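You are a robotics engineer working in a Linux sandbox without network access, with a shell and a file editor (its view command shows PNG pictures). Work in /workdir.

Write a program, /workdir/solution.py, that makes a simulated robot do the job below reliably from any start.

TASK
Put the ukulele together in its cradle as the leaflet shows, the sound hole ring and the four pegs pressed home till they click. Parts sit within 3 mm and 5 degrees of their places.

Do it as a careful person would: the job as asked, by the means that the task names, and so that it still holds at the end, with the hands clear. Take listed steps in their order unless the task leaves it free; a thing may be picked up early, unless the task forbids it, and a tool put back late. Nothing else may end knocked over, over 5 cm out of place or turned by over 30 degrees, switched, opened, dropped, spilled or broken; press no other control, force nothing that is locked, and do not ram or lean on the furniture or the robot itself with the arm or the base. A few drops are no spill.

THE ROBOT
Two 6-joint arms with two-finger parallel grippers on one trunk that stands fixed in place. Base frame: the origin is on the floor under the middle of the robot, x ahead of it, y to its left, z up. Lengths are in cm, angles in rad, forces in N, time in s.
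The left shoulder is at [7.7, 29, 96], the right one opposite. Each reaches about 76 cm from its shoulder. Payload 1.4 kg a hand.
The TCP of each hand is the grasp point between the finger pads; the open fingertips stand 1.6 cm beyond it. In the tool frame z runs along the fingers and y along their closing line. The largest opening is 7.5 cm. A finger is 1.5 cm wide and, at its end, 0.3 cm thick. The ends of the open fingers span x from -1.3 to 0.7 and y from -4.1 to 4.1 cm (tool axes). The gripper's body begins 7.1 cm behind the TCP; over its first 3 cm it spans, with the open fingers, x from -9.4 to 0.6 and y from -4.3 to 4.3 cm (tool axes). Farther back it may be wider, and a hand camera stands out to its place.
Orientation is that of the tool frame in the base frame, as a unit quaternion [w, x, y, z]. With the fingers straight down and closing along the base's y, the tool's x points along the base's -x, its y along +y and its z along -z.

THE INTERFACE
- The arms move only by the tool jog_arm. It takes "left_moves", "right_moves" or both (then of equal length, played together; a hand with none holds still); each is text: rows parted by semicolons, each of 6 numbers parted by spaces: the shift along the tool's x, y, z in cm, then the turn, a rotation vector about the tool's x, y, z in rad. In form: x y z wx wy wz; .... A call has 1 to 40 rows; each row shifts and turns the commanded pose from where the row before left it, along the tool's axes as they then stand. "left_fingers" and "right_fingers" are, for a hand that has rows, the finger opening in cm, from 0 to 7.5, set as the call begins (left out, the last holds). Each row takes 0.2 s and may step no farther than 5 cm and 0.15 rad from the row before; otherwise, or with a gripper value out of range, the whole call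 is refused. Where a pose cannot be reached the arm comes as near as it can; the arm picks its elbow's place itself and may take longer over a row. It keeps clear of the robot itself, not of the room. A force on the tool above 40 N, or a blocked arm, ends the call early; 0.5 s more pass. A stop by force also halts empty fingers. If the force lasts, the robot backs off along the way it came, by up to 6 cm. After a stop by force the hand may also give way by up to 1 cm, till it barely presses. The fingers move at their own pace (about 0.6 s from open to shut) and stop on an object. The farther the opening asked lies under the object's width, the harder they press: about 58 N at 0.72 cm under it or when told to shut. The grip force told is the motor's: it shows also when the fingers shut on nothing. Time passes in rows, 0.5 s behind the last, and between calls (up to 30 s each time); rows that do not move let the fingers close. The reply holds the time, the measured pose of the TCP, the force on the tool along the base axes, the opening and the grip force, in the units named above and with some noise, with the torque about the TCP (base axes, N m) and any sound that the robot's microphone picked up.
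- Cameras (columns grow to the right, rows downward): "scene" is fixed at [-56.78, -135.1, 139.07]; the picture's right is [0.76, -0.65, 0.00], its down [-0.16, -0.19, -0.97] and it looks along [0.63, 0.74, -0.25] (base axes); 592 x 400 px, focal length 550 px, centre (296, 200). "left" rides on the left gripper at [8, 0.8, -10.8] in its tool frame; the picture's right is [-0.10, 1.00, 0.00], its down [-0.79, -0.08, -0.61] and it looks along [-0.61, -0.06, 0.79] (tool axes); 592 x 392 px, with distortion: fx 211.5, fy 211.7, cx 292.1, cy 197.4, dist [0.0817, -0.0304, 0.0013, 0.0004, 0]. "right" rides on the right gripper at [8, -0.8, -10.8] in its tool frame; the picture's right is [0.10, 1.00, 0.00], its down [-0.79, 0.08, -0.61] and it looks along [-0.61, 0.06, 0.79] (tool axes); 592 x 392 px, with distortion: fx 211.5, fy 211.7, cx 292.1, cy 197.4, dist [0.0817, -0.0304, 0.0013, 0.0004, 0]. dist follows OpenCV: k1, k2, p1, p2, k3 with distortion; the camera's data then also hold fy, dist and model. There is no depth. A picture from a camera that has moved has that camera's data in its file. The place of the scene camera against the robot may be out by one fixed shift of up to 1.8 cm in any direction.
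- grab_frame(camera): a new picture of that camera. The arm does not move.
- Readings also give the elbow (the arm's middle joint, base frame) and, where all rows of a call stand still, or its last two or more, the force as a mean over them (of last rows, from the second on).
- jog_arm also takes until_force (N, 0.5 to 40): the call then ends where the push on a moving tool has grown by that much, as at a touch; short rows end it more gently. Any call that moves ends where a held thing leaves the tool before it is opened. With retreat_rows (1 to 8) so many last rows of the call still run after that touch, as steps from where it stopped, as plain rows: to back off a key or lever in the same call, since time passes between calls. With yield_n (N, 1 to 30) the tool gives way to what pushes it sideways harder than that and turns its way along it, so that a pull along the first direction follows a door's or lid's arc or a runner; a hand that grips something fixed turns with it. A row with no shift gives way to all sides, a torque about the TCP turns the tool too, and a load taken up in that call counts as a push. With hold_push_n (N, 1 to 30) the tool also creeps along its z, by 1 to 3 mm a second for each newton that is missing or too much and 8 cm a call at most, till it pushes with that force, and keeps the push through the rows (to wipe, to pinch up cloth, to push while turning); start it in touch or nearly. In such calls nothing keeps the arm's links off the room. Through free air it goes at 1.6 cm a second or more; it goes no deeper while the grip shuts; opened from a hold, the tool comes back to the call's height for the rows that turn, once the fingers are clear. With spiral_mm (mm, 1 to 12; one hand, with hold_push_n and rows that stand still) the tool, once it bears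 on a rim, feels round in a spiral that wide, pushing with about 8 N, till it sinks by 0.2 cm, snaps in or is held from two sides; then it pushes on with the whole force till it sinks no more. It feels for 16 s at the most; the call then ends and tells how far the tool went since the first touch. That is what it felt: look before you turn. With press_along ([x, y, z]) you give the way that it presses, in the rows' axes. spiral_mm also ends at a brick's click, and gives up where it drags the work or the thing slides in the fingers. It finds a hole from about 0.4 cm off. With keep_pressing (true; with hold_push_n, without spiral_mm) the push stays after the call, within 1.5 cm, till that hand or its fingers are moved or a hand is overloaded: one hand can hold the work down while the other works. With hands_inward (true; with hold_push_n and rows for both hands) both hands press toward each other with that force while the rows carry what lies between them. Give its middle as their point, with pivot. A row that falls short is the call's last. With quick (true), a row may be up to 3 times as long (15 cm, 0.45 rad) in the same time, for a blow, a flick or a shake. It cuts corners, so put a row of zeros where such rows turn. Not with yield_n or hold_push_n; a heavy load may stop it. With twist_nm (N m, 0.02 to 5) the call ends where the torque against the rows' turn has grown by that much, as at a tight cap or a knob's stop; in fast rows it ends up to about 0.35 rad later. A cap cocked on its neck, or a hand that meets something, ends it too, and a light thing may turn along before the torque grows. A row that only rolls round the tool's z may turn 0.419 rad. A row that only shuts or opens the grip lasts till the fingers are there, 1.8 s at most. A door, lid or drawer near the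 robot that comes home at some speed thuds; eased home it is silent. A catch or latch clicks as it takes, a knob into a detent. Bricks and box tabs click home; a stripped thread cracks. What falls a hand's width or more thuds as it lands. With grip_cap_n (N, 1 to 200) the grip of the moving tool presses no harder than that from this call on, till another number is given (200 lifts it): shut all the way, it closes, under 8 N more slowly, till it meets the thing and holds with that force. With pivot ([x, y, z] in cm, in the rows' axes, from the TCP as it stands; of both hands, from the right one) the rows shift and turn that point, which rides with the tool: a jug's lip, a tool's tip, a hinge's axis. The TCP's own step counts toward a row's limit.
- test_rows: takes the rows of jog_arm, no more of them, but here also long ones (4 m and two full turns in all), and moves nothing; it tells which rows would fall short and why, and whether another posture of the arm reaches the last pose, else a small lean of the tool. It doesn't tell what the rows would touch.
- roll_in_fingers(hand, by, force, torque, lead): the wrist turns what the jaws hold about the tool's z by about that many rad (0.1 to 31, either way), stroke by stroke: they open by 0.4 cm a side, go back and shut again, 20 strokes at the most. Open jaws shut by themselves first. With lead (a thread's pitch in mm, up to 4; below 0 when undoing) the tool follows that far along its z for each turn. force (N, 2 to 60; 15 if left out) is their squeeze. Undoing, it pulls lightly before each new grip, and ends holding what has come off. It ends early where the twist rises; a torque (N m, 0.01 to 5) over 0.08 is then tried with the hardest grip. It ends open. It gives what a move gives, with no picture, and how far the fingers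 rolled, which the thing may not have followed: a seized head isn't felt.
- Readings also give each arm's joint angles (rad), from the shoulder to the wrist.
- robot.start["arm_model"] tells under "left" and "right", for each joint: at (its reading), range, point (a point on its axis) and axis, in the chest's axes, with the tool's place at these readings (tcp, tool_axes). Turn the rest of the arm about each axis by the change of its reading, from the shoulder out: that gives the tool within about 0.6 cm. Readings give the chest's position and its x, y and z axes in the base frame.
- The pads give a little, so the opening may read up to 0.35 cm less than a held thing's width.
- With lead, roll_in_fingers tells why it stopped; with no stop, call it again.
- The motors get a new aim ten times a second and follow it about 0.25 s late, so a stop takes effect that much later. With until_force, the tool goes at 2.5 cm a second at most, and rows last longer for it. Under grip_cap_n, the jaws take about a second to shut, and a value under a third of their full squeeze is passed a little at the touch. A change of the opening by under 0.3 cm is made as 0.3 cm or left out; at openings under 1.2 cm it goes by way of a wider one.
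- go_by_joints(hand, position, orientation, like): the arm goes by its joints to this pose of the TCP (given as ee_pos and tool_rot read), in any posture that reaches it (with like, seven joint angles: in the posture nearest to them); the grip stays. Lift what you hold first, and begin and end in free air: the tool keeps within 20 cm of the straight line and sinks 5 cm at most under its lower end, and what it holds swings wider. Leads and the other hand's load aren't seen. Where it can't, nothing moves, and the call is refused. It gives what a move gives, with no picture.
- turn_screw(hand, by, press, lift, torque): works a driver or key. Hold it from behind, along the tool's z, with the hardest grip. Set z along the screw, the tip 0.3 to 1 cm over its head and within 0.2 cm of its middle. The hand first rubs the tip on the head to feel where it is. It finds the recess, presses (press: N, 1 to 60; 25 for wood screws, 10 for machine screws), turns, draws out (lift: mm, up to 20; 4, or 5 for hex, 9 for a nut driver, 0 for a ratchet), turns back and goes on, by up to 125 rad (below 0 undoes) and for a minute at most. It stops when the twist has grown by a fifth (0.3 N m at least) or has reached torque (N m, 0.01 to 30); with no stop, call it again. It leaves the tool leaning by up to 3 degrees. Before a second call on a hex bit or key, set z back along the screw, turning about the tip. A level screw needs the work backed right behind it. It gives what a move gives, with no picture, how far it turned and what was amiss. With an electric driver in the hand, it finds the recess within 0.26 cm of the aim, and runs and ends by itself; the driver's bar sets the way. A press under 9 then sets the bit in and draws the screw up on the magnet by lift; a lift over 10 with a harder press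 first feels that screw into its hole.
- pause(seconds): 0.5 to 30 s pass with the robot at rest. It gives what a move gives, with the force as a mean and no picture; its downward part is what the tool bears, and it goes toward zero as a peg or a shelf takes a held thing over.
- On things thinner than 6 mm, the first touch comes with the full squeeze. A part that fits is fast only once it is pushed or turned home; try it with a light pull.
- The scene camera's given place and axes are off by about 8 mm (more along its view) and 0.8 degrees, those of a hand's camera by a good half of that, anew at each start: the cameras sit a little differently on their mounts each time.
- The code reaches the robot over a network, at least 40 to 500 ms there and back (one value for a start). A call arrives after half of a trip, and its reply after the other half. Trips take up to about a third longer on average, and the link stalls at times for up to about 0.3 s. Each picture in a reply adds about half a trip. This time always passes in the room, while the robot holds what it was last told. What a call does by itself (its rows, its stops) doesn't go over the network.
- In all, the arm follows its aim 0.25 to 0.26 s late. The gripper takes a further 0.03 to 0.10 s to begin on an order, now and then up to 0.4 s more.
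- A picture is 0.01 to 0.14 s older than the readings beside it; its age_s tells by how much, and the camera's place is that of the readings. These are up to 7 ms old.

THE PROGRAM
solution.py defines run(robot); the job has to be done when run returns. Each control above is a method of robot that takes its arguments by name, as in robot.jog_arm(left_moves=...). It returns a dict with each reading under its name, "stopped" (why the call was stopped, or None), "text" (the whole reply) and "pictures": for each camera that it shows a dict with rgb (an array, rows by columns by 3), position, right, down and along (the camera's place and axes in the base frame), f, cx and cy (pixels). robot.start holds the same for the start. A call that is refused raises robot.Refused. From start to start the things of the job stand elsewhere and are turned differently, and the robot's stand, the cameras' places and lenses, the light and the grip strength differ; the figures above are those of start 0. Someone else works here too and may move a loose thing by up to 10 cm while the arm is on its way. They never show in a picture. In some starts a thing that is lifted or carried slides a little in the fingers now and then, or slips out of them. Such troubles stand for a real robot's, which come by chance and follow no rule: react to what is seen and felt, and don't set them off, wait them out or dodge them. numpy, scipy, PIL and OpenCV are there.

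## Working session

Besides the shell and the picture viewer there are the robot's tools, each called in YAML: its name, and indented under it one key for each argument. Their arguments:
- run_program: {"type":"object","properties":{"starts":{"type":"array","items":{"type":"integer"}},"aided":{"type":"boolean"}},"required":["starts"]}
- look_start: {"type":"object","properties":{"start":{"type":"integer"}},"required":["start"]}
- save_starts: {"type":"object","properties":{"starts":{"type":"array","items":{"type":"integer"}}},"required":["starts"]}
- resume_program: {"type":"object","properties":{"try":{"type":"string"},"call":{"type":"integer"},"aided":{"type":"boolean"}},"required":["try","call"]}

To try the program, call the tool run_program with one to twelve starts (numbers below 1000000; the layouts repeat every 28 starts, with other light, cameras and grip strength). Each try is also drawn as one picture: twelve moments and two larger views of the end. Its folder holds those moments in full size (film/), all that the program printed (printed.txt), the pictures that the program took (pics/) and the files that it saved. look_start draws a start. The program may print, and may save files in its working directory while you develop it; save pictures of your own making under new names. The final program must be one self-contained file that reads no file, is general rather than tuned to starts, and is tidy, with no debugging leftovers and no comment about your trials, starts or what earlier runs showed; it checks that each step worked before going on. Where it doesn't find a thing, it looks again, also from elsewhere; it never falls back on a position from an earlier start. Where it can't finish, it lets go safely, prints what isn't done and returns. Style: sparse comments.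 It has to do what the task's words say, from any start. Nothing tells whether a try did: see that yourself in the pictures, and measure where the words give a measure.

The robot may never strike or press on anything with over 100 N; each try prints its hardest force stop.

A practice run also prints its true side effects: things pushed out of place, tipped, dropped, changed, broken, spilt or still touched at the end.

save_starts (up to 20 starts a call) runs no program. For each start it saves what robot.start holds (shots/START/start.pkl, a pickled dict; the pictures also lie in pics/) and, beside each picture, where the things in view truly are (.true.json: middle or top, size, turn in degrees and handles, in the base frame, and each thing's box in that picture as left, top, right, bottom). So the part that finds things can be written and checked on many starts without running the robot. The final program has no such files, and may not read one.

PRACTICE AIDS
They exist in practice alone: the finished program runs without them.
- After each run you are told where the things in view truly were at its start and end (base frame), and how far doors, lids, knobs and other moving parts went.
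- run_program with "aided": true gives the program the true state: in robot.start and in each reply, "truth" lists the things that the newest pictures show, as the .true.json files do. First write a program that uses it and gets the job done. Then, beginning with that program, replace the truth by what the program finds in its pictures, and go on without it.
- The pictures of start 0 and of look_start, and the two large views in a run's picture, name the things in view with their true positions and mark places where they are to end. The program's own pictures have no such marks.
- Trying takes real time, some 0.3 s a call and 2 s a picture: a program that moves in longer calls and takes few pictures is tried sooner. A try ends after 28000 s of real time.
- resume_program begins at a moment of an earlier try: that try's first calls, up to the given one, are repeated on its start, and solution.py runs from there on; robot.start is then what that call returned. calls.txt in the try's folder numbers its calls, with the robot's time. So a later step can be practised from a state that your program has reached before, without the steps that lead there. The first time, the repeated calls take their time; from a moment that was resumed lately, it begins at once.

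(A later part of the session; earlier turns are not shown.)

```bash
cd /workdir; cat dev/src/a_base.py dev/src/b_shapes.py
```

```text
"""Assembles the ukulele kit.

Lengths are in cm. The world frame is the work board's: its origin lies on the board under the
middle of the body, x points away from the robot, y to the body's tail, z up.
"""
import collections
import itertools

import cv2
import numpy as np
from scipy.spatial import ConvexHull, cKDTree
from scipy.spatial.transform import Rotation

DEG = np.pi / 180
X, Y, Z = np.eye(3)


def rot(vector):
    return Rotation.from_rotvec(vector).as_matrix()


def rotvec(matrix):
    return Rotation.from_matrix(matrix).as_rotvec()


def pose(place=(0, 0, 0), turn=None):
    T = np.eye(4)
    T[:3, 3] = place
    if turn is not None:
        T[:3, :3] = turn
    return T


def inv(T):
    return pose(-T[:3, :3].T @ T[:3, 3], T[:3, :3].T)


def step(d):
    return pose(d[:3], rot(d[3:]))


def gap(A, B):
    """The shift and turn, in A's axes, that lead from pose A to pose B."""
    D = inv(A) @ B
    return np.r_[D[:3, 3], rotvec(D[:3, :3])]


def apply(T, points):
    return np.asarray(points, float) @ T[:3, :3].T + T[:3, 3]


def backed(T, distance):
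    return T @ pose(-distance * Z)


def moved(T, by):
    return pose(by) @ T


def norm(vectors):
    return np.linalg.norm(vectors, axis=-1)


def unit(vectors):
    return vectors / (norm(vectors)[..., None] + 1e-12)


def spread(shift, turn):
    """Covariance of a pose from deviations in cm and degrees."""
    return np.diag(np.r_[np.broadcast_to(shift, 3), np.broadcast_to(turn, 3) * DEG] ** 2)


LOG = open('log.txt', 'w') if __name__ != 'S' else None #DEV
def log(*a): #DEV
    if LOG: print(*[np.array2string(np.asarray(x), precision=2, suppress_small=True, max_line_width=200, floatmode='fixed') if isinstance(x, (float, np.ndarray, np.floating)) else x for x in a], file=LOG, flush=True) #DEV
# ---------------------------------------------------------------- shapes

FELT, WOOD, ROSE, BONE, BLACK, MAPLE, CREAM, TABLE, BRASS, HAND, DARK, ROOM = range(12)
COLOURS = np.array([(77, 100, 118), (163, 93, 52), (76, 52, 42), (195, 190, 175), (38, 38, 40),
                    (157, 127, 82), (186, 166, 131), (134, 103, 77), (165, 120, 30), (58, 56, 53),
                    (36, 16, 5), (150, 140, 115)], float)


def area_vector(loop):
    return np.cross(loop, np.roll(loop, -1, -2)).sum(-2) / 2


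def level(outline, z):
    return np.c_[outline, np.full(len(outline), z)]


def circle(radius, x=0., y=0., n=12):
    a = (np.arange(n) + .5) * 2 * np.pi / n
    return np.c_[np.cos(a), np.sin(a)] * radius * (1 + 3.3 / n ** 2) + (x, y)


def rectangle(x0, x1, y0, y1):
    return np.array([(x0, y0), (x1, y0), (x1, y1), (x0, y1)], float)


def mirrored(half):
    half = np.array(half, float)
    return np.r_[half, half[::-1] * (-1, 1)]


def rounded(line):
    pairs = np.stack([.75 * line[:-1] + .25 * line[1:], .25 * line[:-1] + .75 * line[1:]], 1)
    return np.r_[line[:1], pairs.reshape(-1, 2)[1:-1], line[-1:]]


class Shape:
    """A solid as flat faces, with the edges between them."""

    def __init__(self):
        self.faces, self.edges, self.bold = [], [], None

    def loft(self, rings, material, bore=None):
        rings = np.array(rings, float)
        axis = unit(area_vector(rings[0]))
        if axis @ (rings[-1] - rings[0]).sum(0) < 0:
            rings, axis = rings[:, ::-1], -axis
        walls = [rings]
        if bore is not None:
            bore = np.array(bore, float)
            walls.append(bore[:, ::-1] if area_vector(bore[0]) @ axis > 0 else bore)
        self.faces.append(([w[0][::-1] for w in walls], -axis, material))
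        self.faces.append(([w[-1] for w in walls], axis, material))
        for w in walls:
            ahead = np.roll(w, -1, 1)
            quads = np.stack([w[:-1], ahead[:-1], ahead[1:], w[1:]], 2)
            normals = unit(area_vector(quads))
            self.faces += [([q], n, material) for q, n in zip(quads.reshape(-1, 4, 3), normals.reshape(-1, 3))]
            cap = np.broadcast_to(axis, normals[:1].shape)
            around = np.stack([w, ahead, np.r_[-cap, normals], np.r_[normals, cap]], 2)
            along = np.stack([w[:-1], w[1:], np.roll(normals, 1, 1), normals], 2)
            self.edges += [around.reshape(-1, 4, 3), along.reshape(-1, 4, 3)]
        return self

    def prism(self, outline, z0, z1, material, bore=None):
        bore = None if bore is None else [level(bore, z0), level(bore, z1)]
        return self.loft([level(outline, z0), level(outline, z1)], material, bore)

    def box(self, x0, x1, y0, y1, z0, z1, material):
        return self.prism(rectangle(x0, x1, y0, y1), z0, z1, material)

    def pin(self, x, y, z):
        return self.loft([level(circle(r, x, y, 8), z + h) for r, h in ((v(0.22), 0), (v(0.21), v(0.36)), (v(0.16), v(0.52)))], BONE)

    def mark(self, loop, normal, material, hole=None):
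        loops = [l if (area_vector(l) @ normal > 0) == (k == 0) else l[::-1]
                 for k, l in enumerate([loop] if hole is None else [loop, hole])]
        loops = [l + .004 * normal for l in loops]
        self.faces.append((loops, normal, material))
        for l in loops:
            self.edges.append(np.stack([l, np.roll(l, -1, 0), 0 * l + normal, 0 * l - normal], 1))
        return self

    def done(self):
        fans = [[(f[0][0], a, b) for l in f for a, b in zip(l, np.roll(l, -1, 0))][1:] if len(f) > 1 else
                [(f[0][0], a, b) for a, b in zip(f[0][1:-1], f[0][2:])] for f, _, _ in self.faces]
        self.triangles = np.array([t for fan in fans for t in fan])
        self.counts = np.array([len(fan) for fan in fans])
        self.centres = np.array([f[0].mean(0) for f, _, _ in self.faces])
        self.normals = np.array([n for _, n, _ in self.faces])
        self.materials = np.array([m for _, _, m in self.faces])
        self.edges = np.concatenate(self.edges)
        self.sharp = (self.edges[:, 2] * self.edges[:, 3]).sum(1) < .65
        self.low, self.high = self.edges[:, :2].min((0, 1)), self.edges[:, :2].max((0, 1))
        self.points = np.concatenate([np.linspace(a, b, 1 + int(norm(b - a)), endpoint=False) for a, b in self.edges[:, :2]])
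        self.points = self.points[np.unique(np.round(self.points / .4), axis=0, return_index=True)[1]]
        return self

    def cast(self, origin, rays):
        """Depth and face number where rays from one point first meet the solid."""
        depth, face = np.full(len(rays), np.inf), np.zeros(len(rays), int)
        ends = (np.array([self.low - .01, self.high + .01]) - origin)[:, None] / (rays + 1e-12)
        near = np.flatnonzero(ends.max(0).min(1) > np.maximum(ends.min(0).max(1), 0))
        height = ((self.centres - origin) * self.normals).sum(1)
        front = np.flatnonzero(height < 0)
        if len(near) and len(front):
            corners = self.triangles[np.repeat(height < 0, self.counts)] - origin
            sides = np.cross(corners, np.roll(corners, -1, 1))
            volume = (sides[:, 0] * corners[:, 2]).sum(1)
            sign = np.where(abs(volume) > 1e-9, np.sign(volume), 0)
            sides, d = (sides * sign[:, None, None]).astype(np.float32), rays[near].T.astype(np.float32)
            inside = (sides[:, 0] @ d >= 0) & (sides[:, 1] @ d >= 0) & (sides[:, 2] @ d >= 0)
            starts = np.cumsum(self.counts[front]) - self.counts[front]
            f, r = np.nonzero(np.add.reduceat(inside * sign.astype(np.int8)[:, None], starts, dtype=np.int8))
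            f, r = front[f], near[r]
            t = abs(height[f] / ((self.normals[f] * rays[r]).sum(1) - 1e-12))
            order = np.argsort(-t)
            depth[r[order]], face[r[order]] = t[order], f[order]
        return depth, face


TOP = 5.6
TABLE_Z = -.9
SOUND_HOLE_Y = v(-3.54)
BRIDGE_PIN = (v(2.8), v(5.14))
NECK_PINS = (v(-3.31), v(-14.93))
NECK_DEPTH = v(4.15)
GROOVE = (v(-17.87), v(-18.47))
HEAD_HALF = 2.3
PEG_HOLES = v(-21.08) + v(-2.12) * np.arange(4)
PEG_HOLE_Z = v(-1.01)
PEG_RESTS = -6.7 + 4.2 * np.arange(4)


def board_shape():
    s = Shape().box(-22.5, 9.5, -54, 26, TABLE_Z, 0, TABLE).done()
    s.materials[1] = FELT
    return s


def table_shape():
    return Shape().box(-29, 50, -90, 60, TABLE_Z - 3, TABLE_Z, TABLE).done()


def body_shape():
    side = rounded(np.array([
        (.5, v(11.84)), (2, v(11.74)), (3.6, v(11.41)), (5, v(10.77)), (v(6.34), 9.8), (v(7.35), 8.4), (v(7.82), 6.8),
        (v(7.98), 5.2), (v(7.63), 3.5), (v(7.05), 1.8), (v(6.25), 0), (v(5.39), -1.4), (v(5.1), -2.7), (v(5.49), -4.2),
        (v(5.79), -6), (v(6.13), -7.8), (v(5.81), -9.2), (v(5.2), -10.4), (4.1, v(-11.36)), (2.8, v(-11.9)), (2, -12)]))
    s = Shape().prism(mirrored(side), 0, TOP - NECK_DEPTH, WOOD)
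    s.prism(mirrored(np.r_[side, [(v(0.79), -12), (v(1.19), v(-10.41))]]), TOP - NECK_DEPTH, TOP, WOOD)
    s.mark(level(circle(v(2.12), 0, SOUND_HOLE_Y, 24), TOP), Z, DARK)
    return s.pin(BRIDGE_PIN[0], BRIDGE_PIN[1], TOP).pin(-BRIDGE_PIN[0], BRIDGE_PIN[1], TOP).done()


def cradle_shape():
    s, height, radius = Shape(), v(2.12), v(0.73)
    for x, y in ((v(6.21), v(-2.2)), (v(5.64), v(-11.33)), (v(6.91), v(10.54))):
        s.prism(circle(radius, x, y), 0, height, MAPLE).prism(circle(radius, -x, y), 0, height, MAPLE)
    return s.done()


def crutch_shape(x, y0, y1, outer, inner, seat, top):
    outline = mirrored([(outer, 0), (outer, top), (inner, top), (inner, seat)]) + (x, 0)
    return Shape().loft([level(outline, y)[:, [0, 2, 1]] for y in (y0, y1)], MAPLE).done()


def peg_rests_shape():
    s, fork = Shape(), mirrored([(v(0.78), 0), (v(0.8), v(1.72)), (v(0.42), v(1.73)), (.3, 1.3)])
    y0, y1, half, y2, y3, top = v(-45.2), v(-46.04), v(0.38), v(-49.93), v(-51.31), v(1.25)
    for x in PEG_RESTS:
        s.loft([level(fork + (x, 0), y)[:, [0, 2, 1]] for y in (y0, y1)], MAPLE)
        s.box(x - half, x + half, y3, y2, 0, top, MAPLE)
    return s.done()


def holder_shape(x, length):
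    return Shape().box(x - length, x + length, 19.7, 21.3, 0, v(1.06), MAPLE).done()


def rails_shape():
    return Shape().box(-19.8, -16.2, 19, 20, 0, .8, MAPLE).box(-19.8, -16.2, 4, 5, 0, .8, MAPLE).done()


def neck_shape():
    """Origin: the middle of the shoulder's top edge."""
    def section(y, half, side, depth, foot, top=0.):
        return level(mirrored([(half, top), (half, -side), (.8 * half + .2 * foot, -.4 * side - .6 * depth), (foot, -depth)]), y)[:, [0, 2, 1]]

    wide, narrow, thick, floor = v(2.2), v(1.81), v(1.82), v(-0.32)
    half = lambda y: wide + (narrow - wide) * y / GROOVE[0]
    s = Shape().loft([section(0, wide, v(0.87), NECK_DEPTH, v(0.65)), section(-1.5, half(-1.5), v(0.56), NECK_DEPTH, v(0.9)),
                      section(-3.2, half(-3.2), v(0.66), v(1.53), v(0.9)), section(-5, half(-5), v(0.48), v(1.28), v(1)),
                      section(GROOVE[0], narrow, v(0.28), v(1.57), v(0.57))], WOOD)
    s.prism(mirrored([(v(1.15), 1.5), (v(0.77), 0)]), -NECK_DEPTH, 0, WOOD)
    s.box(-narrow, narrow, GROOVE[1], GROOVE[0], -thick, floor, WOOD)
    head = mirrored([(narrow, GROOVE[1]), (HEAD_HALF, v(-19.85)), (HEAD_HALF, v(-28.94)), (v(0.74), -30)])
    half_slot, y0, y1 = v(1.19), v(-20.19), v(-28.37)
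    s.prism(head, -thick, 0, WOOD, mirrored([(half_slot - .25, y0), (half_slot, y0 - .25), (half_slot, y1 + .25), (half_slot - .25, y1)]))
    for k, y in enumerate(PEG_HOLES):
        for side in (-1, 1):
            ring = lambda r: level(circle(r, y, PEG_HOLE_Z), side * HEAD_HALF)[:, [2, 0, 1]]
            s.mark(ring(v(0.37)), side * X, DARK)
            if (k % 2 == 0) == (side < 0):
                s.mark(ring(v(0.58)), side * X, BRASS, ring(.36))
    return s.pin(0, NECK_PINS[0], 0).pin(0, NECK_PINS[1], 0).done()


def fretboard_shape():
    """Origin: on the underside, over the neck's origin."""
    end, top = v(-17.91), v(0.52)
    s = Shape().prism(mirrored([(v(2.26), end + 21), (v(1.78), end)]), 0, top, ROSE)
    for y in NECK_PINS:
        s.mark(level(circle(v(0.22), 0, y), top), Z, DARK)
    s.bold, half = sum(map(len, s.edges)), .07
    for y in v(-17.92) + v(34.57) * (1 - 2 ** (-np.arange(1, 16) / 12)):
        s.mark(level(rectangle(-1.75, 1.75, y - half, y + half), top + .04), Z, BONE)
    return s.done()


def strip_shape(length, thickness, material):
    return Shape().box(-length / 2, length / 2, -thickness / 2, thickness / 2, 0, 1.1, material).done()


def ring_shape():
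    """Origin: the middle of the flange's underside."""
    top, foot, inner = v(0.32), v(-0.78), circle(v(1.77), n=28)
    outside = [level(circle(r, n=28), z) for r, z in ((2.08, foot), (2.08, 0), (2.8, 0), (2.8, top))]
    s = Shape().loft(outside, BONE, [level(inner, foot), level(inner, top)])
    return s.mark(level(circle(v(2.37), n=28), top), Z, BLACK, level(circle(v(2.19), n=28), top)).done()


def bridge_shape():
    """Origin: on the underside, between the pin holes."""
    top, y0, y1 = v(0.8), v(-1.1), v(1.07)
    s = Shape().prism(mirrored([(3.25, y0), (3.4, y0 + .15), (3.4, y1 - .15), (3.25, y1)]), 0, top, ROSE)
    s.box(-v(2.22), v(2.14), v(0.3), v(1.03), top, v(0.91), CREAM)
    s.mark(level(rectangle(-v(2.25), v(2.23), v(-0.69), v(-0.33)), top), Z, DARK)
    for x in (-BRIDGE_PIN[0], BRIDGE_PIN[0]):
        s.mark(level(circle(v(0.22), x, 0), top), Z, DARK)
    return s.done()


def peg_shape():
    """Origin: the tip; the peg points along x."""
    turned = ((0, v(0.2)), (v(-0.27), v(0.29)), (v(-4.35), v(0.34)), (v(-4.38), v(0.53)), (v(-4.67), v(0.52)), (-5.1, v(0.41)))
    s = Shape().loft([level(circle(r), x)[:, [2, 0, 1]] for x, r in turned], BLACK)
    button = mirrored([(v(0.43), v(-5.12)), (.95, v(-5.69)), (.95, v(-6.88)), (v(0.45), -7.3)])[:, ::-1]
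    return s.prism(button, -v(0.31), v(0.32), BONE).done()


def finger_shape(side):
    """In the tool's axes, with the pad at y = 0."""
    cuts = ((v(1.49), v(0.62), v(-0.58), v(-0.01), v(0.26)), (v(-1.13), v(0.61), v(-2.84), v(0.05), v(0.73)), (-5.5, .6, v(-6.25), v(0.38), v(2.56)))
    return Shape().loft([level(rectangle(back, front, side * pad, side * thick), z) for z, front, back, pad, thick in cuts], HAND).done()


def palm_shape():
    s = Shape().box(-9.4, .9, -7, 7, -10, -5, HAND)
    return s.prism(circle(3.2, -4.4), -20, -10, HAND).done()


FIXTURES = dict(
    table=table_shape(), board=board_shape(), body=body_shape(), cradle=cradle_shape(),
    neck_rest=crutch_shape(0, v(-25.96), v(-28.05), v(2.93), v(2.41), v(3.79), v(4.92)),
    neck_stand=crutch_shape(-16.5, v(-31.99), v(-34.03), v(2.98), v(2.49), v(2.37), v(3.52)),
    peg_rests=peg_rests_shape(), nut_holder=holder_shape(-3.5, v(2.31)), saddle_holder=holder_shape(4, v(2.69)),
    rails=rails_shape())
SHAPES = dict(neck=neck_shape(), fretboard=fretboard_shape(), nut=strip_shape(3.6, v(0.51), BLACK), ring=ring_shape(),
              bridge=bridge_shape(), saddle=strip_shape(4.4, v(0.3), BONE), peg=peg_shape())
FINGERS = {side: finger_shape(side) for side in (-1, 1)}
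PALM = palm_shape()
```

```bash
cd /workdir; cat dev/build.py; cat dev/src/c_vision.py dev/src/d_arm.py
```

```text
import re,glob,sys,types
def source(upto=None,strip=True):
    fs=[f for f in sorted(glob.glob('/workdir/dev/src/*.py')) if upto is None or f.split('/')[-1][0]<=upto]
    s='\n\n'.join(open(f).read() for f in fs)
    return re.sub(r'\bv\((-?[\d.]+)\)',r'\1',s) if strip else s
def module(upto=None):
    m=types.ModuleType('S'); s=source(upto); open('/workdir/dev/_all.py','w').write(s); exec(compile(s,'/workdir/dev/_all.py','exec'),m.__dict__); return m
if __name__=='__main__':
    s=source()
    if '--final' in sys.argv: sys.argv.remove('--final'); s=re.sub(r'\n{4,}','\n\n\n',''.join(l for l in s.splitlines(True) if '#DEV' not in l)).rstrip()+'\n'
    if len(sys.argv)>1: s+='\n\n'+'\n'.join(open(f).read() for f in sys.argv[1:])
    open('/workdir/solution.py','w').write(s); compile(s,'s','exec')
# ---------------------------------------------------------------- seeing

def tones(rgb):
    r, g, b = np.moveaxis(np.maximum(rgb, 0) + 6, -1, 0)
    return np.stack([np.log(r + g + b), (r - b) / (r + b), (r - g) / (r + g)], -1)


def unlikeness(rgb):
    """For each material, how little each pixel looks like it."""
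    rgb = cv2.GaussianBlur(rgb, (0, 0), .6)
    blue = rgb[(tones(rgb)[..., 1] < -.08) & (rgb.sum(2) > 120)]
    gain = COLOURS[FELT] / np.median(blue, 0) if len(blue) > 3000 else 1
    seen, known = tones(rgb * gain).astype(np.float32), tones(.9 * COLOURS).astype(np.float32)
    width = np.float32([.3, .06, .035]) + np.float32([0, .25, .25]) * abs(known)
    width[FELT, 0], width[WOOD, 0], width[BONE, 0] = .5, .45, .2
    return np.array([np.minimum((((seen - k) / w) ** 2).sum(2), 9) for k, w in zip(known, width)])


class Thing:
    """A shape at a pose in the world or, while it rides with a hand, in that hand's tool frame."""

    def __init__(self, name, shape, T=None, riding=False, mute=False):
        self.name, self.shape, self.riding, self.mute = name, shape, riding, mute
        self.T = np.eye(4) if T is None else T
        self.cov, self.riders = None, []

    def move_to(self, T):
        for rider in self.riders:
            rider.T = T @ inv(self.T) @ rider.T
        self.T = T


def hand_things(opening, riding=True):
    fingers = [Thing('finger', FINGERS[s], pose(s * opening / 2 * Y), riding, mute=riding) for s in (-1, 1)]
    return fingers + [Thing('palm', PALM, None, riding, mute=True)]


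class View:
    """A picture, with the pose of the tool in the world and of the camera on the tool."""

    def __init__(self, picture, T, mount):
        self.rgb = picture['rgb'].astype(np.float32)
        self.f = np.array([picture['f'], picture.get('fy', picture['f'])])
        self.centre = np.array([picture['cx'], picture['cy']])
        self.dist = picture.get('dist', np.zeros(5))
        self.T, self.mount, self.cov, self.cost = T, mount, None, unlikeness(self.rgb)

    def move_to(self, T):
        self.T = T

    def frame(self, thing):
        """From the thing's axes to the camera's."""
        return inv(self.mount if thing.riding else self.T @ self.mount) @ thing.T

    def range_of(self, thing):
        """Distance to the nearest point of a thing that is in the picture."""
        p = apply(self.frame(thing), thing.shape.points)
        return norm(p[(p[:, 2] > 1) & self.within(p[:, :2] / np.maximum(p[:, 2:], 1))]).min(initial=999)

    def pixels(self, u):
        k1, k2, p1, p2, k3 = self.dist
        x, y = u[..., 0], u[..., 1]
        r = np.minimum(x * x + y * y, 3.2)
        bent = np.stack([x * k + 2 * p1 * x * y + p2 * (r + 2 * x * x), y * k + p1 * (r + 2 * y * y) + 2 * p2 * x * y], -1)
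        return bent * self.f + self.centre

    def within(self, u, margin=3):
        p = self.pixels(u)
        return ((p > margin) & (p < np.array(self.rgb.shape[1::-1]) - 1 - margin)).all(-1)

    def colours(self, u):
        return cv2.remap(self.rgb, self.pixels(u).astype(np.float32), None, cv2.INTER_CUBIC, borderMode=cv2.BORDER_REPLICATE)

    def cast(self, things, u):
        """Depth, thing number, material and expected colour along rays of the camera."""
        rays = np.c_[u, np.ones(len(u))]
        depth, owner = np.full(len(u), np.inf), np.full(len(u), -1)
        material, upward = np.full(len(u), ROOM), np.ones(len(u))
        up = (self.T @ self.mount)[2, :3]
        for k, thing in enumerate(things):
            F = self.frame(thing)
            d, face = thing.shape.cast(inv(F)[:3, 3], rays @ F[:3, :3])
            hit = d < depth
            depth[hit], owner[hit], material[hit] = d[hit], k, thing.shape.materials[face[hit]]
            upward[hit] = thing.shape.normals[face[hit]] @ F[:3, :3].T @ up
        return depth, owner, material, COLOURS[material] * (.56 + .44 * np.maximum(upward, -.3))[:, None]

    def outline(self, things, spacing=3., only=None, fine=True):
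        """Points on the edges that should show, with the step in colour expected across each."""
        found = []
        for k, thing in enumerate(things):
            if thing.mute or (only is not None and thing not in only):
                continue
            F, edges = self.frame(thing), thing.shape.edges
            facing = (edges[:, 2:] * (inv(F)[:3, 3] - edges[:, :1])).sum(2) > 0
            index = np.flatnonzero(np.where(thing.shape.sharp, facing.any(1), facing[:, 0] != facing[:, 1])[:None if fine else thing.shape.bold])
            a, b = apply(F, edges[index, 0]), apply(F, edges[index, 1])
            pieces = np.ceil(norm(b - a) / 2).astype(int)
            e = np.repeat(np.arange(len(a)), pieces)
            start = (np.arange(len(e)) - np.repeat(np.cumsum(pieces) - pieces, pieces)) / pieces[e]
            p = a[e] + start[:, None] * (b - a)[e]
            q = p + (b - a)[e] / pieces[e, None]
            length = norm(p[:, :2] / np.maximum(p[:, 2:], 1) - q[:, :2] / np.maximum(q[:, 2:], 1)) * self.f[0]
            length *= (np.minimum(p[:, 2], q[:, 2]) > 2) & (norm(p[:, :2] + q[:, :2]) < 1.9 * (p[:, 2] + q[:, 2]))
            total = np.r_[0, np.cumsum(length)]
            at = np.arange(spacing / 2, total[-1], spacing * (2 if norm(thing.shape.high - thing.shape.low) > 60 else 1))
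            i = np.searchsorted(total, at) - 1
            share = start[i] + (at - total[i]) / length[i] / pieces[e[i]]
            e = e[i]
            found.append(np.c_[np.full(len(e), k), index[e], share, a[e] + share[:, None] * (b - a)[e], (b - a)[e]])
        found = np.concatenate(found) if found else np.zeros((0, 9))
        found = found[self.within(found[:, 3:5] / found[:, 5:6])]
        owner, point, along = found[:, 0].astype(int), found[:, 3:6], found[:, 6:]
        u = point[:, :2] / point[:, 2:]
        across = unit((along[:, :2] - u * along[:, 2:])[:, ::-1] * (1, -1))
        offset = across * .15 / self.f[0]
        depth, hit, material, colour = (v.reshape(2, len(u), *v.shape[1:]) for v in self.cast(things, np.r_[u - offset, u + offset]))
        change, ahead = colour[1] - colour[0], point[:, 2] - depth
        keep = (ahead.max(0) < .02 * point[:, 2]) & ((hit == owner) & (ahead > -.04 * point[:, 2])).any(0) & (norm(change) > 24)
        trust = np.where(material[0] == material[1], .4, 1.) * np.where((material == ROOM).any(0), .4, 1.)
        return dict(owner=owner[keep], edge=found[keep, 1].astype(int), share=found[keep, 2], point=point[keep], u=u[keep],
                    across=across[keep], change=change[keep], trust=trust[keep])

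    def profiles(self, line, reach):
        """How well the picture shows the expected step, at half pixels across each edge point."""
        s = np.arange(-reach - 1, reach + 1.25, .5)
        u = line['u'][:, None] + s[:, None] * line['across'][:, None] / self.f[0]
        side = line['across'][:, None, ::-1] * (1, -1) * .8 / self.f[0]
        colour = (self.colours(u - side) + self.colours(u) + self.colours(u + side)) / 3
        slope = (colour[:, 4:] - colour[:, :-4]) / 2
        size = norm(line['change'])[:, None]
        alike = np.maximum((slope * line['change'][:, None]).sum(2) / size, 0)
        return s[2:-2], alike / size * 6 * (alike / (norm(slope) + 1e-6)) ** 2 * self.within(u[:, 2:-2], 1)

    def matches(self, line, reach):
        """Offsets and strengths of the likeliest places of each edge point."""
        s, response = self.profiles(line, reach)
        before, here, after = response[:, :-2], response[:, 1:-1], response[:, 2:]
        peak = (here > before) & (here >= after) & (here > .15)
        place = s[1:-1] + .25 * (before - after) / np.minimum(before - 2 * here + after, -1e-6)
        best = np.argsort(-here * peak, 1)[:, :4]
        strength = np.minimum(np.take_along_axis(here * peak, best, 1), 1.2) ** 1.5
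        return np.where(strength > 0, np.take_along_axis(place, best, 1), 0), strength

    def slopes(self, things, line, point, free):
        """Pixels across each edge point for a unit of each free pose's shift and turn."""
        u = point[:, :2] / point[:, 2:]
        g = np.c_[line['across'], -(line['across'] * u).sum(1)] * self.f[0] / point[:, 2:]
        riding = np.array([t.riding for t in things])[line['owner']]
        blocks = []
        for body in free:
            F = inv(self.mount) if body is self else self.frame(body)
            local = g @ F[:3, :3]
            acts = -1. * ~riding if body is self else np.array([t is body or t in body.riders for t in things])[line['owner']]
            blocks.append(np.c_[local, np.cross(apply(inv(F), point), local)] * acts[:, None])
        return np.concatenate(blocks, 1)

    def fit(self, things, free, reaches=(6, 3), only=None, spacing=3.):
        """Moves the free poses (things, and the view itself) till the edges lie on the picture's.

        Returns for each thing the share of its edge points that the picture bears out, and their number.
        """
        prior = [body.T for body in free]
        firmness = np.zeros((6 * len(free), 6 * len(free)))
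        for k, body in enumerate(free):
            firmness[6 * k:6 * k + 6, 6 * k:6 * k + 6] = np.linalg.inv(body.cov)
        for reach in reaches:
            line = self.outline(things, spacing * (1.6 if reach > 8 else 1), only, reach < 4)
            if len(line['u']) < 6:
                return {thing: (0., 0) for thing in things}
            place, strength = self.matches(line, reach)
            J = self.slopes(things, line, line['point'], free)
            off = np.concatenate([gap(T, body.T) for T, body in zip(prior, free)])
            d = np.zeros(len(off))
            for width in np.r_[np.geomspace(reach / 2, max(reach / 8, .7), 6), max(reach / 8, .7)]:
                rest = place - (J @ d)[:, None]
                w = strength * np.exp(-.5 * (rest / width) ** 2)
                w *= line['trust'][:, None] / (w.sum(1, keepdims=True) + .25) / (1 + width ** 2 / 2)
                H = (J.T * w.sum(1)) @ J + firmness
                d = np.linalg.solve(H, J.T @ (w * place).sum(1) - firmness @ off)
            for k, body in enumerate(free):
                body.move_to(body.T @ step(d[6 * k:6 * k + 6]))
        cov = np.linalg.inv(H)
        for k, body in enumerate(free):
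            body.cov = cov[6 * k:6 * k + 6, 6 * k:6 * k + 6]
        met = ((abs(place - (J @ d)[:, None]) < 1.2) & (strength > .12)).any(1) * line['trust']
        count = np.bincount(line['owner'], line['trust'], len(things))
        share = np.bincount(line['owner'], met, len(things)) / np.maximum(count, 1e-6)
        return dict(zip(things, zip(share, count)))
# ---------------------------------------------------------------- arms

LINKS, ELBOW_SET, TOOL = np.array([26.39, 25.22, 7.38]), .2407, np.array([4.4, 0, 16.63])
LIMITS = np.array([(-2.583, 3.019), (-1.535, 2.059), (ELBOW_SET, 3.054), (-1.535, 1.535), (.035, 3.106), (-2.059, 2.059)])
STIFFNESS = np.array([8000, 8000, 8000, 1000, 1000, 1000])  # N cm per rad
FRICTION = np.array([3.5, 9.5, 4, 3.5, 4.5, 5]) / 1000  # rad by which a joint trails its command
PLAY = np.array([1.2, 1.5, 2, 4.5, 4.5, 3]) / 1000
SIDES = dict(left=1, right=-1)


class Trouble(Exception):
    """A step went wrong; the job looks anew and tries again."""


def shoulder(side):
    return np.array([6, 30 * side, 95.98])


def forward(side, q):
    swivel, pitch = rot(-side * q[0] * Z), np.cumsum(q[1:4]) - (0, ELBOW_SET, 0)
    wrist = shoulder(side) + swivel @ (2 + LINKS @ np.sin(pitch), 0, LINKS @ np.cos(pitch))
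    R = swivel @ rot(pitch[2] * Y) @ rot(-side * (q[4] - np.pi / 2) * X) @ rot(-side * q[5] * Z)
    return pose(wrist + R @ TOOL, R)


def backward(side, T):
    """Joint angles for one or many tool poses; the elbow is straight where a pose is too far."""
    R = T[..., :3, :3]
    x, y, z = np.moveaxis(T[..., :3, 3] - R @ TOOL - shoulder(side), -1, 0)
    swivel = np.arctan2(y, x)
    c, s = np.cos(swivel)[..., None], np.sin(swivel)[..., None]
    out, across = c * R[..., 0, :] + s * R[..., 1, :], c * R[..., 1, :] - s * R[..., 0, :]
    pitch = (np.arctan2(out[..., 2], R[..., 2, 2]) + np.pi / 2) % (2 * np.pi) - np.pi / 2
    r, z = np.hypot(x, y) - 2 - LINKS[2] * np.sin(pitch), z - LINKS[2] * np.cos(pitch)
    a, b = LINKS[:2]
    bend = np.arccos(np.clip((r * r + z * z - a * a - b * b) / (2 * a * b), -1, 1))
    lift = np.arctan2(r, z) - np.arctan2(b * np.sin(bend), a + b * np.cos(bend))
    return np.stack([-side * swivel, lift, bend + ELBOW_SET, pitch - lift - bend - ELBOW_SET,
                     np.pi / 2 + side * np.arcsin(np.clip(across[..., 2], -1, 1)),
                     -side * np.arctan2(across[..., 0], across[..., 1])], -1)


def leeway(q):
    """How far, in rad, the nearest joint is from its limit; the elbow has to stay a little bent."""
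    return np.minimum(q - LIMITS[:, 0] - (0, 0, .2, 0, 0, 0), LIMITS[:, 1] - q).min(-1)


def jacobian(function, x):
    T = function(x)
    return np.array([gap(T, function(x + 1e-5 * e)) for e in np.eye(len(x))]).T / 1e-5


def leaning(heading, lean):
    """The tool's turn with the camera behind the fingers, which lean forward from straight down."""
    return rot(heading * Z) @ rot(-lean * Y) @ np.diag([-1., 1, -1])


def eased(count):
    return (1 - np.cos(np.arange(1, count + 1) * np.pi / count)) / 2


class Arm:
    """One arm. Its true pose is the read one plus errors that are learnt from every picture:
    the base's place, joint offsets, the tool's seat and the joints' momentary play.

    `aim` holds the joint angles that the present command would give in free air.
    """

    def __init__(self, robot, name):
        self.robot, self.name, self.side = robot, name, SIDES[name]
        self.errors = np.r_[-59, -13, -74.9, np.zeros(18)]
        self.cov = np.diag(np.r_[10, 10, .6, .02, .02, .02, .07, .05, .05, [.1] * 3, [.008] * 3, PLAY] ** 2)
        self.read(robot.start)
        self.aim, self.lead, self.held, self.heard = self.q, np.zeros(6), None, ''
        picture = robot.start['pictures'][name]
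        axes = Rotation.from_matrix(np.array([picture['right'], picture['down'], picture['along']]).T)
        self.mount = inv(forward(self.side, self.q)) @ pose(picture['position'], axes.as_matrix())

    def read(self, reply):
        self.opening = reply[self.name + '_opening']
        self.q = np.delete(reply[self.name + '_joint angles'], 2)
        self.finer = np.array(reply[self.name + '_ee_pos']) - forward(self.side, self.q)[:3, 3]

    def pose_at(self, q, errors=None):
        e = self.errors if errors is None else errors
        return moved(forward(self.side, q + e[3:9] + e[15:]) @ step(e[9:15]), e[:3] + self.finer)

    @property
    def T(self):
        return self.pose_at(self.q)

    def joints(self, T):
        T = T @ inv(step(self.errors[9:15]))
        T[..., :3, 3] -= self.errors[:3] + self.finer
        q = backward(self.side, T)
        return np.where(q[..., 2:3] > ELBOW_SET, q - self.errors[3:9] - self.errors[15:], q)

    def doubt(self):
        H = jacobian(lambda e: self.pose_at(self.q, e), self.errors)
        return H, H @ self.cov @ H.T

    def learn(self, T, cov):
        self.errors[15:] = 0
        H, before = self.doubt()
        before = before + spread(.003, .01)
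        for _ in range(4):
            self.errors = self.errors + self.cov @ H.T @ np.linalg.solve(before, gap(self.T, T))
        after = self.cov - self.cov @ H.T @ np.linalg.solve(before + cov + spread(.05, .1), H @ self.cov)
        self.cov[:15, :15] = after[:15, :15]

    def send(self, commands, opening, rest):
        poses = [forward(self.side, commands[0])]
        for a, b in zip(commands, commands[1:]):
            d = gap(forward(self.side, a), forward(self.side, b))
            poses += [forward(self.side, c) for c in np.linspace(a, b, 2 + int(max(norm(d[:3]) / 4, norm(d[3:]) / .13)))[1:]]
        rows = [gap(A, B) for A, B in zip(poses, poses[1:])] + [np.zeros(6)] * rest
        fingers = {} if opening is None else {self.name + '_fingers': float(np.clip(opening, 0, 7.5))}
        for k in range(0, len(rows), 40):
            text = ';'.join(' '.join('%.5f' % n for n in row) for row in rows[k:k + 40])
            reply = self.robot.jog_arm(**{self.name + '_moves': text}, **fingers)
            self.read(reply)
            self.heard += reply['text'].lower()
            log('    !', [l for l in reply['text'].split('\n') if not l.startswith(('left_', 'right_', 'time_s', 'chest'))]) if len(reply['text'].split('\n')) > 23 or reply['stopped'] else 0 #DEV
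            if reply['stopped'] or 'as far as the arm can' in reply['text']:
                self.aim, self.lead = self.q, np.zeros(6)
                raise Trouble('the %s arm was stopped: %s' % (self.name, reply['stopped'] or 'out of reach'))

    def drive(self, path, opening=None, rest=1, loaded=False):
        """Follows joint angles, leading each joint by its friction."""
        start, commands = self.q, [self.aim + self.lead]
        for q in path:
            self.lead = np.clip(self.lead + 3 * (q - self.aim), -FRICTION, FRICTION)
            self.aim = q
            commands.append(q + self.lead)
        self.send(commands, opening, rest)
        if not loaded:
            moved = ((self.q - start) * np.sign(self.lead) > .002) & (abs(self.lead) > .9 * FRICTION)
            self.lead = np.where(moved, self.lead, np.clip(self.lead + self.aim - self.q, -FRICTION, FRICTION))
            self.aim = self.q

    def swing(self, q, opening=None):
        d = gap(self.T, self.pose_at(q))
        count = 2 + int(max(norm(d[:3]) / 2.5, norm(d[3:]) / .085, abs(q - self.q).max() / .085))
        self.drive(self.aim + eased(count)[:, None] * (q - self.aim), opening, rest=2)

    def line(self, T, pace=1., opening=None, loaded=False):
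        start = self.pose_at(self.aim)
        d = gap(start, T)
        count = 1 + int(max(norm(d[:3]) / pace, norm(d[3:]) / (.05 * pace)))
        path = self.joints(np.array([start @ step(share * d) for share in eased(count)]))
        if leeway(path[-1]) < -.15:
            raise Trouble('a pose is out of reach of the %s arm' % self.name)
        self.drive(path, opening, loaded=loaded)

    def miss(self, T, points, way):
        """How far points of the tool are from where pose T wants them; less counts along the way."""
        off = apply(self.T, points) - apply(T, points)
        return max(norm(off - .7 * np.outer(off @ way, way)).max(), 4 * norm(gap(T, self.T)[3:]))

    def settle(self, T, points, way, tolerance, tries=8):
        for k in range(tries):
            if self.miss(T, points, way) < tolerance * (1 + k / tries):
                return
            self.line(T)

    def grip(self, opening):
        self.drive([], opening, rest=2, loaded=True)

    def short_of(self, T, points, way):
        return np.mean((apply(T, points) - apply(self.T, points)) @ way)

    def advance(self, T, points, way, beyond=0., stride=.25, steer_till=-9.):
        """Goes along the way to pose T in small steps, steering sideways until it is `steer_till` short.

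        Ends where something holds the tool back, else `beyond` past T. Returns whether it was held back.
        """
        wanted, rail = self.short_of(T, points, way), T
        while True:
            left = self.short_of(T, points, way)
            log('  adv', wanted, left, (apply(self.T, points) - apply(moved(T, -left * way), points)).ravel()) #DEV
            if left - wanted > .45:
                return True
            if left < .04 - beyond or wanted <= -beyond - .6:
                return False
            if left > steer_till:
                self.aim = self.joints(moved(self.T, (left - wanted) * way))
                rail = T
            elif rail is T:
                rail = moved(self.pose_at(self.aim), wanted * way)
            wanted -= min(stride, max(left + beyond, .12))
            self.line(moved(rail, -wanted * way), loaded=True)

    def relax(self):
        self.drive([self.q])

    def push(self, T, force, point, rest=1):
        """Commands the joints so that the tool, while held at pose T, presses with a force at one of its points."""
        q = self.joints(T)
        J = jacobian(lambda q: pose(apply(self.pose_at(q), point)), q)[:3]
        wanted = q + J.T @ force / STIFFNESS
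        count = 1 + int(abs(wanted - self.aim).max() / .06)
        self.drive(np.linspace(self.aim, wanted, count + 1)[1:], rest=rest, loaded=True)
```

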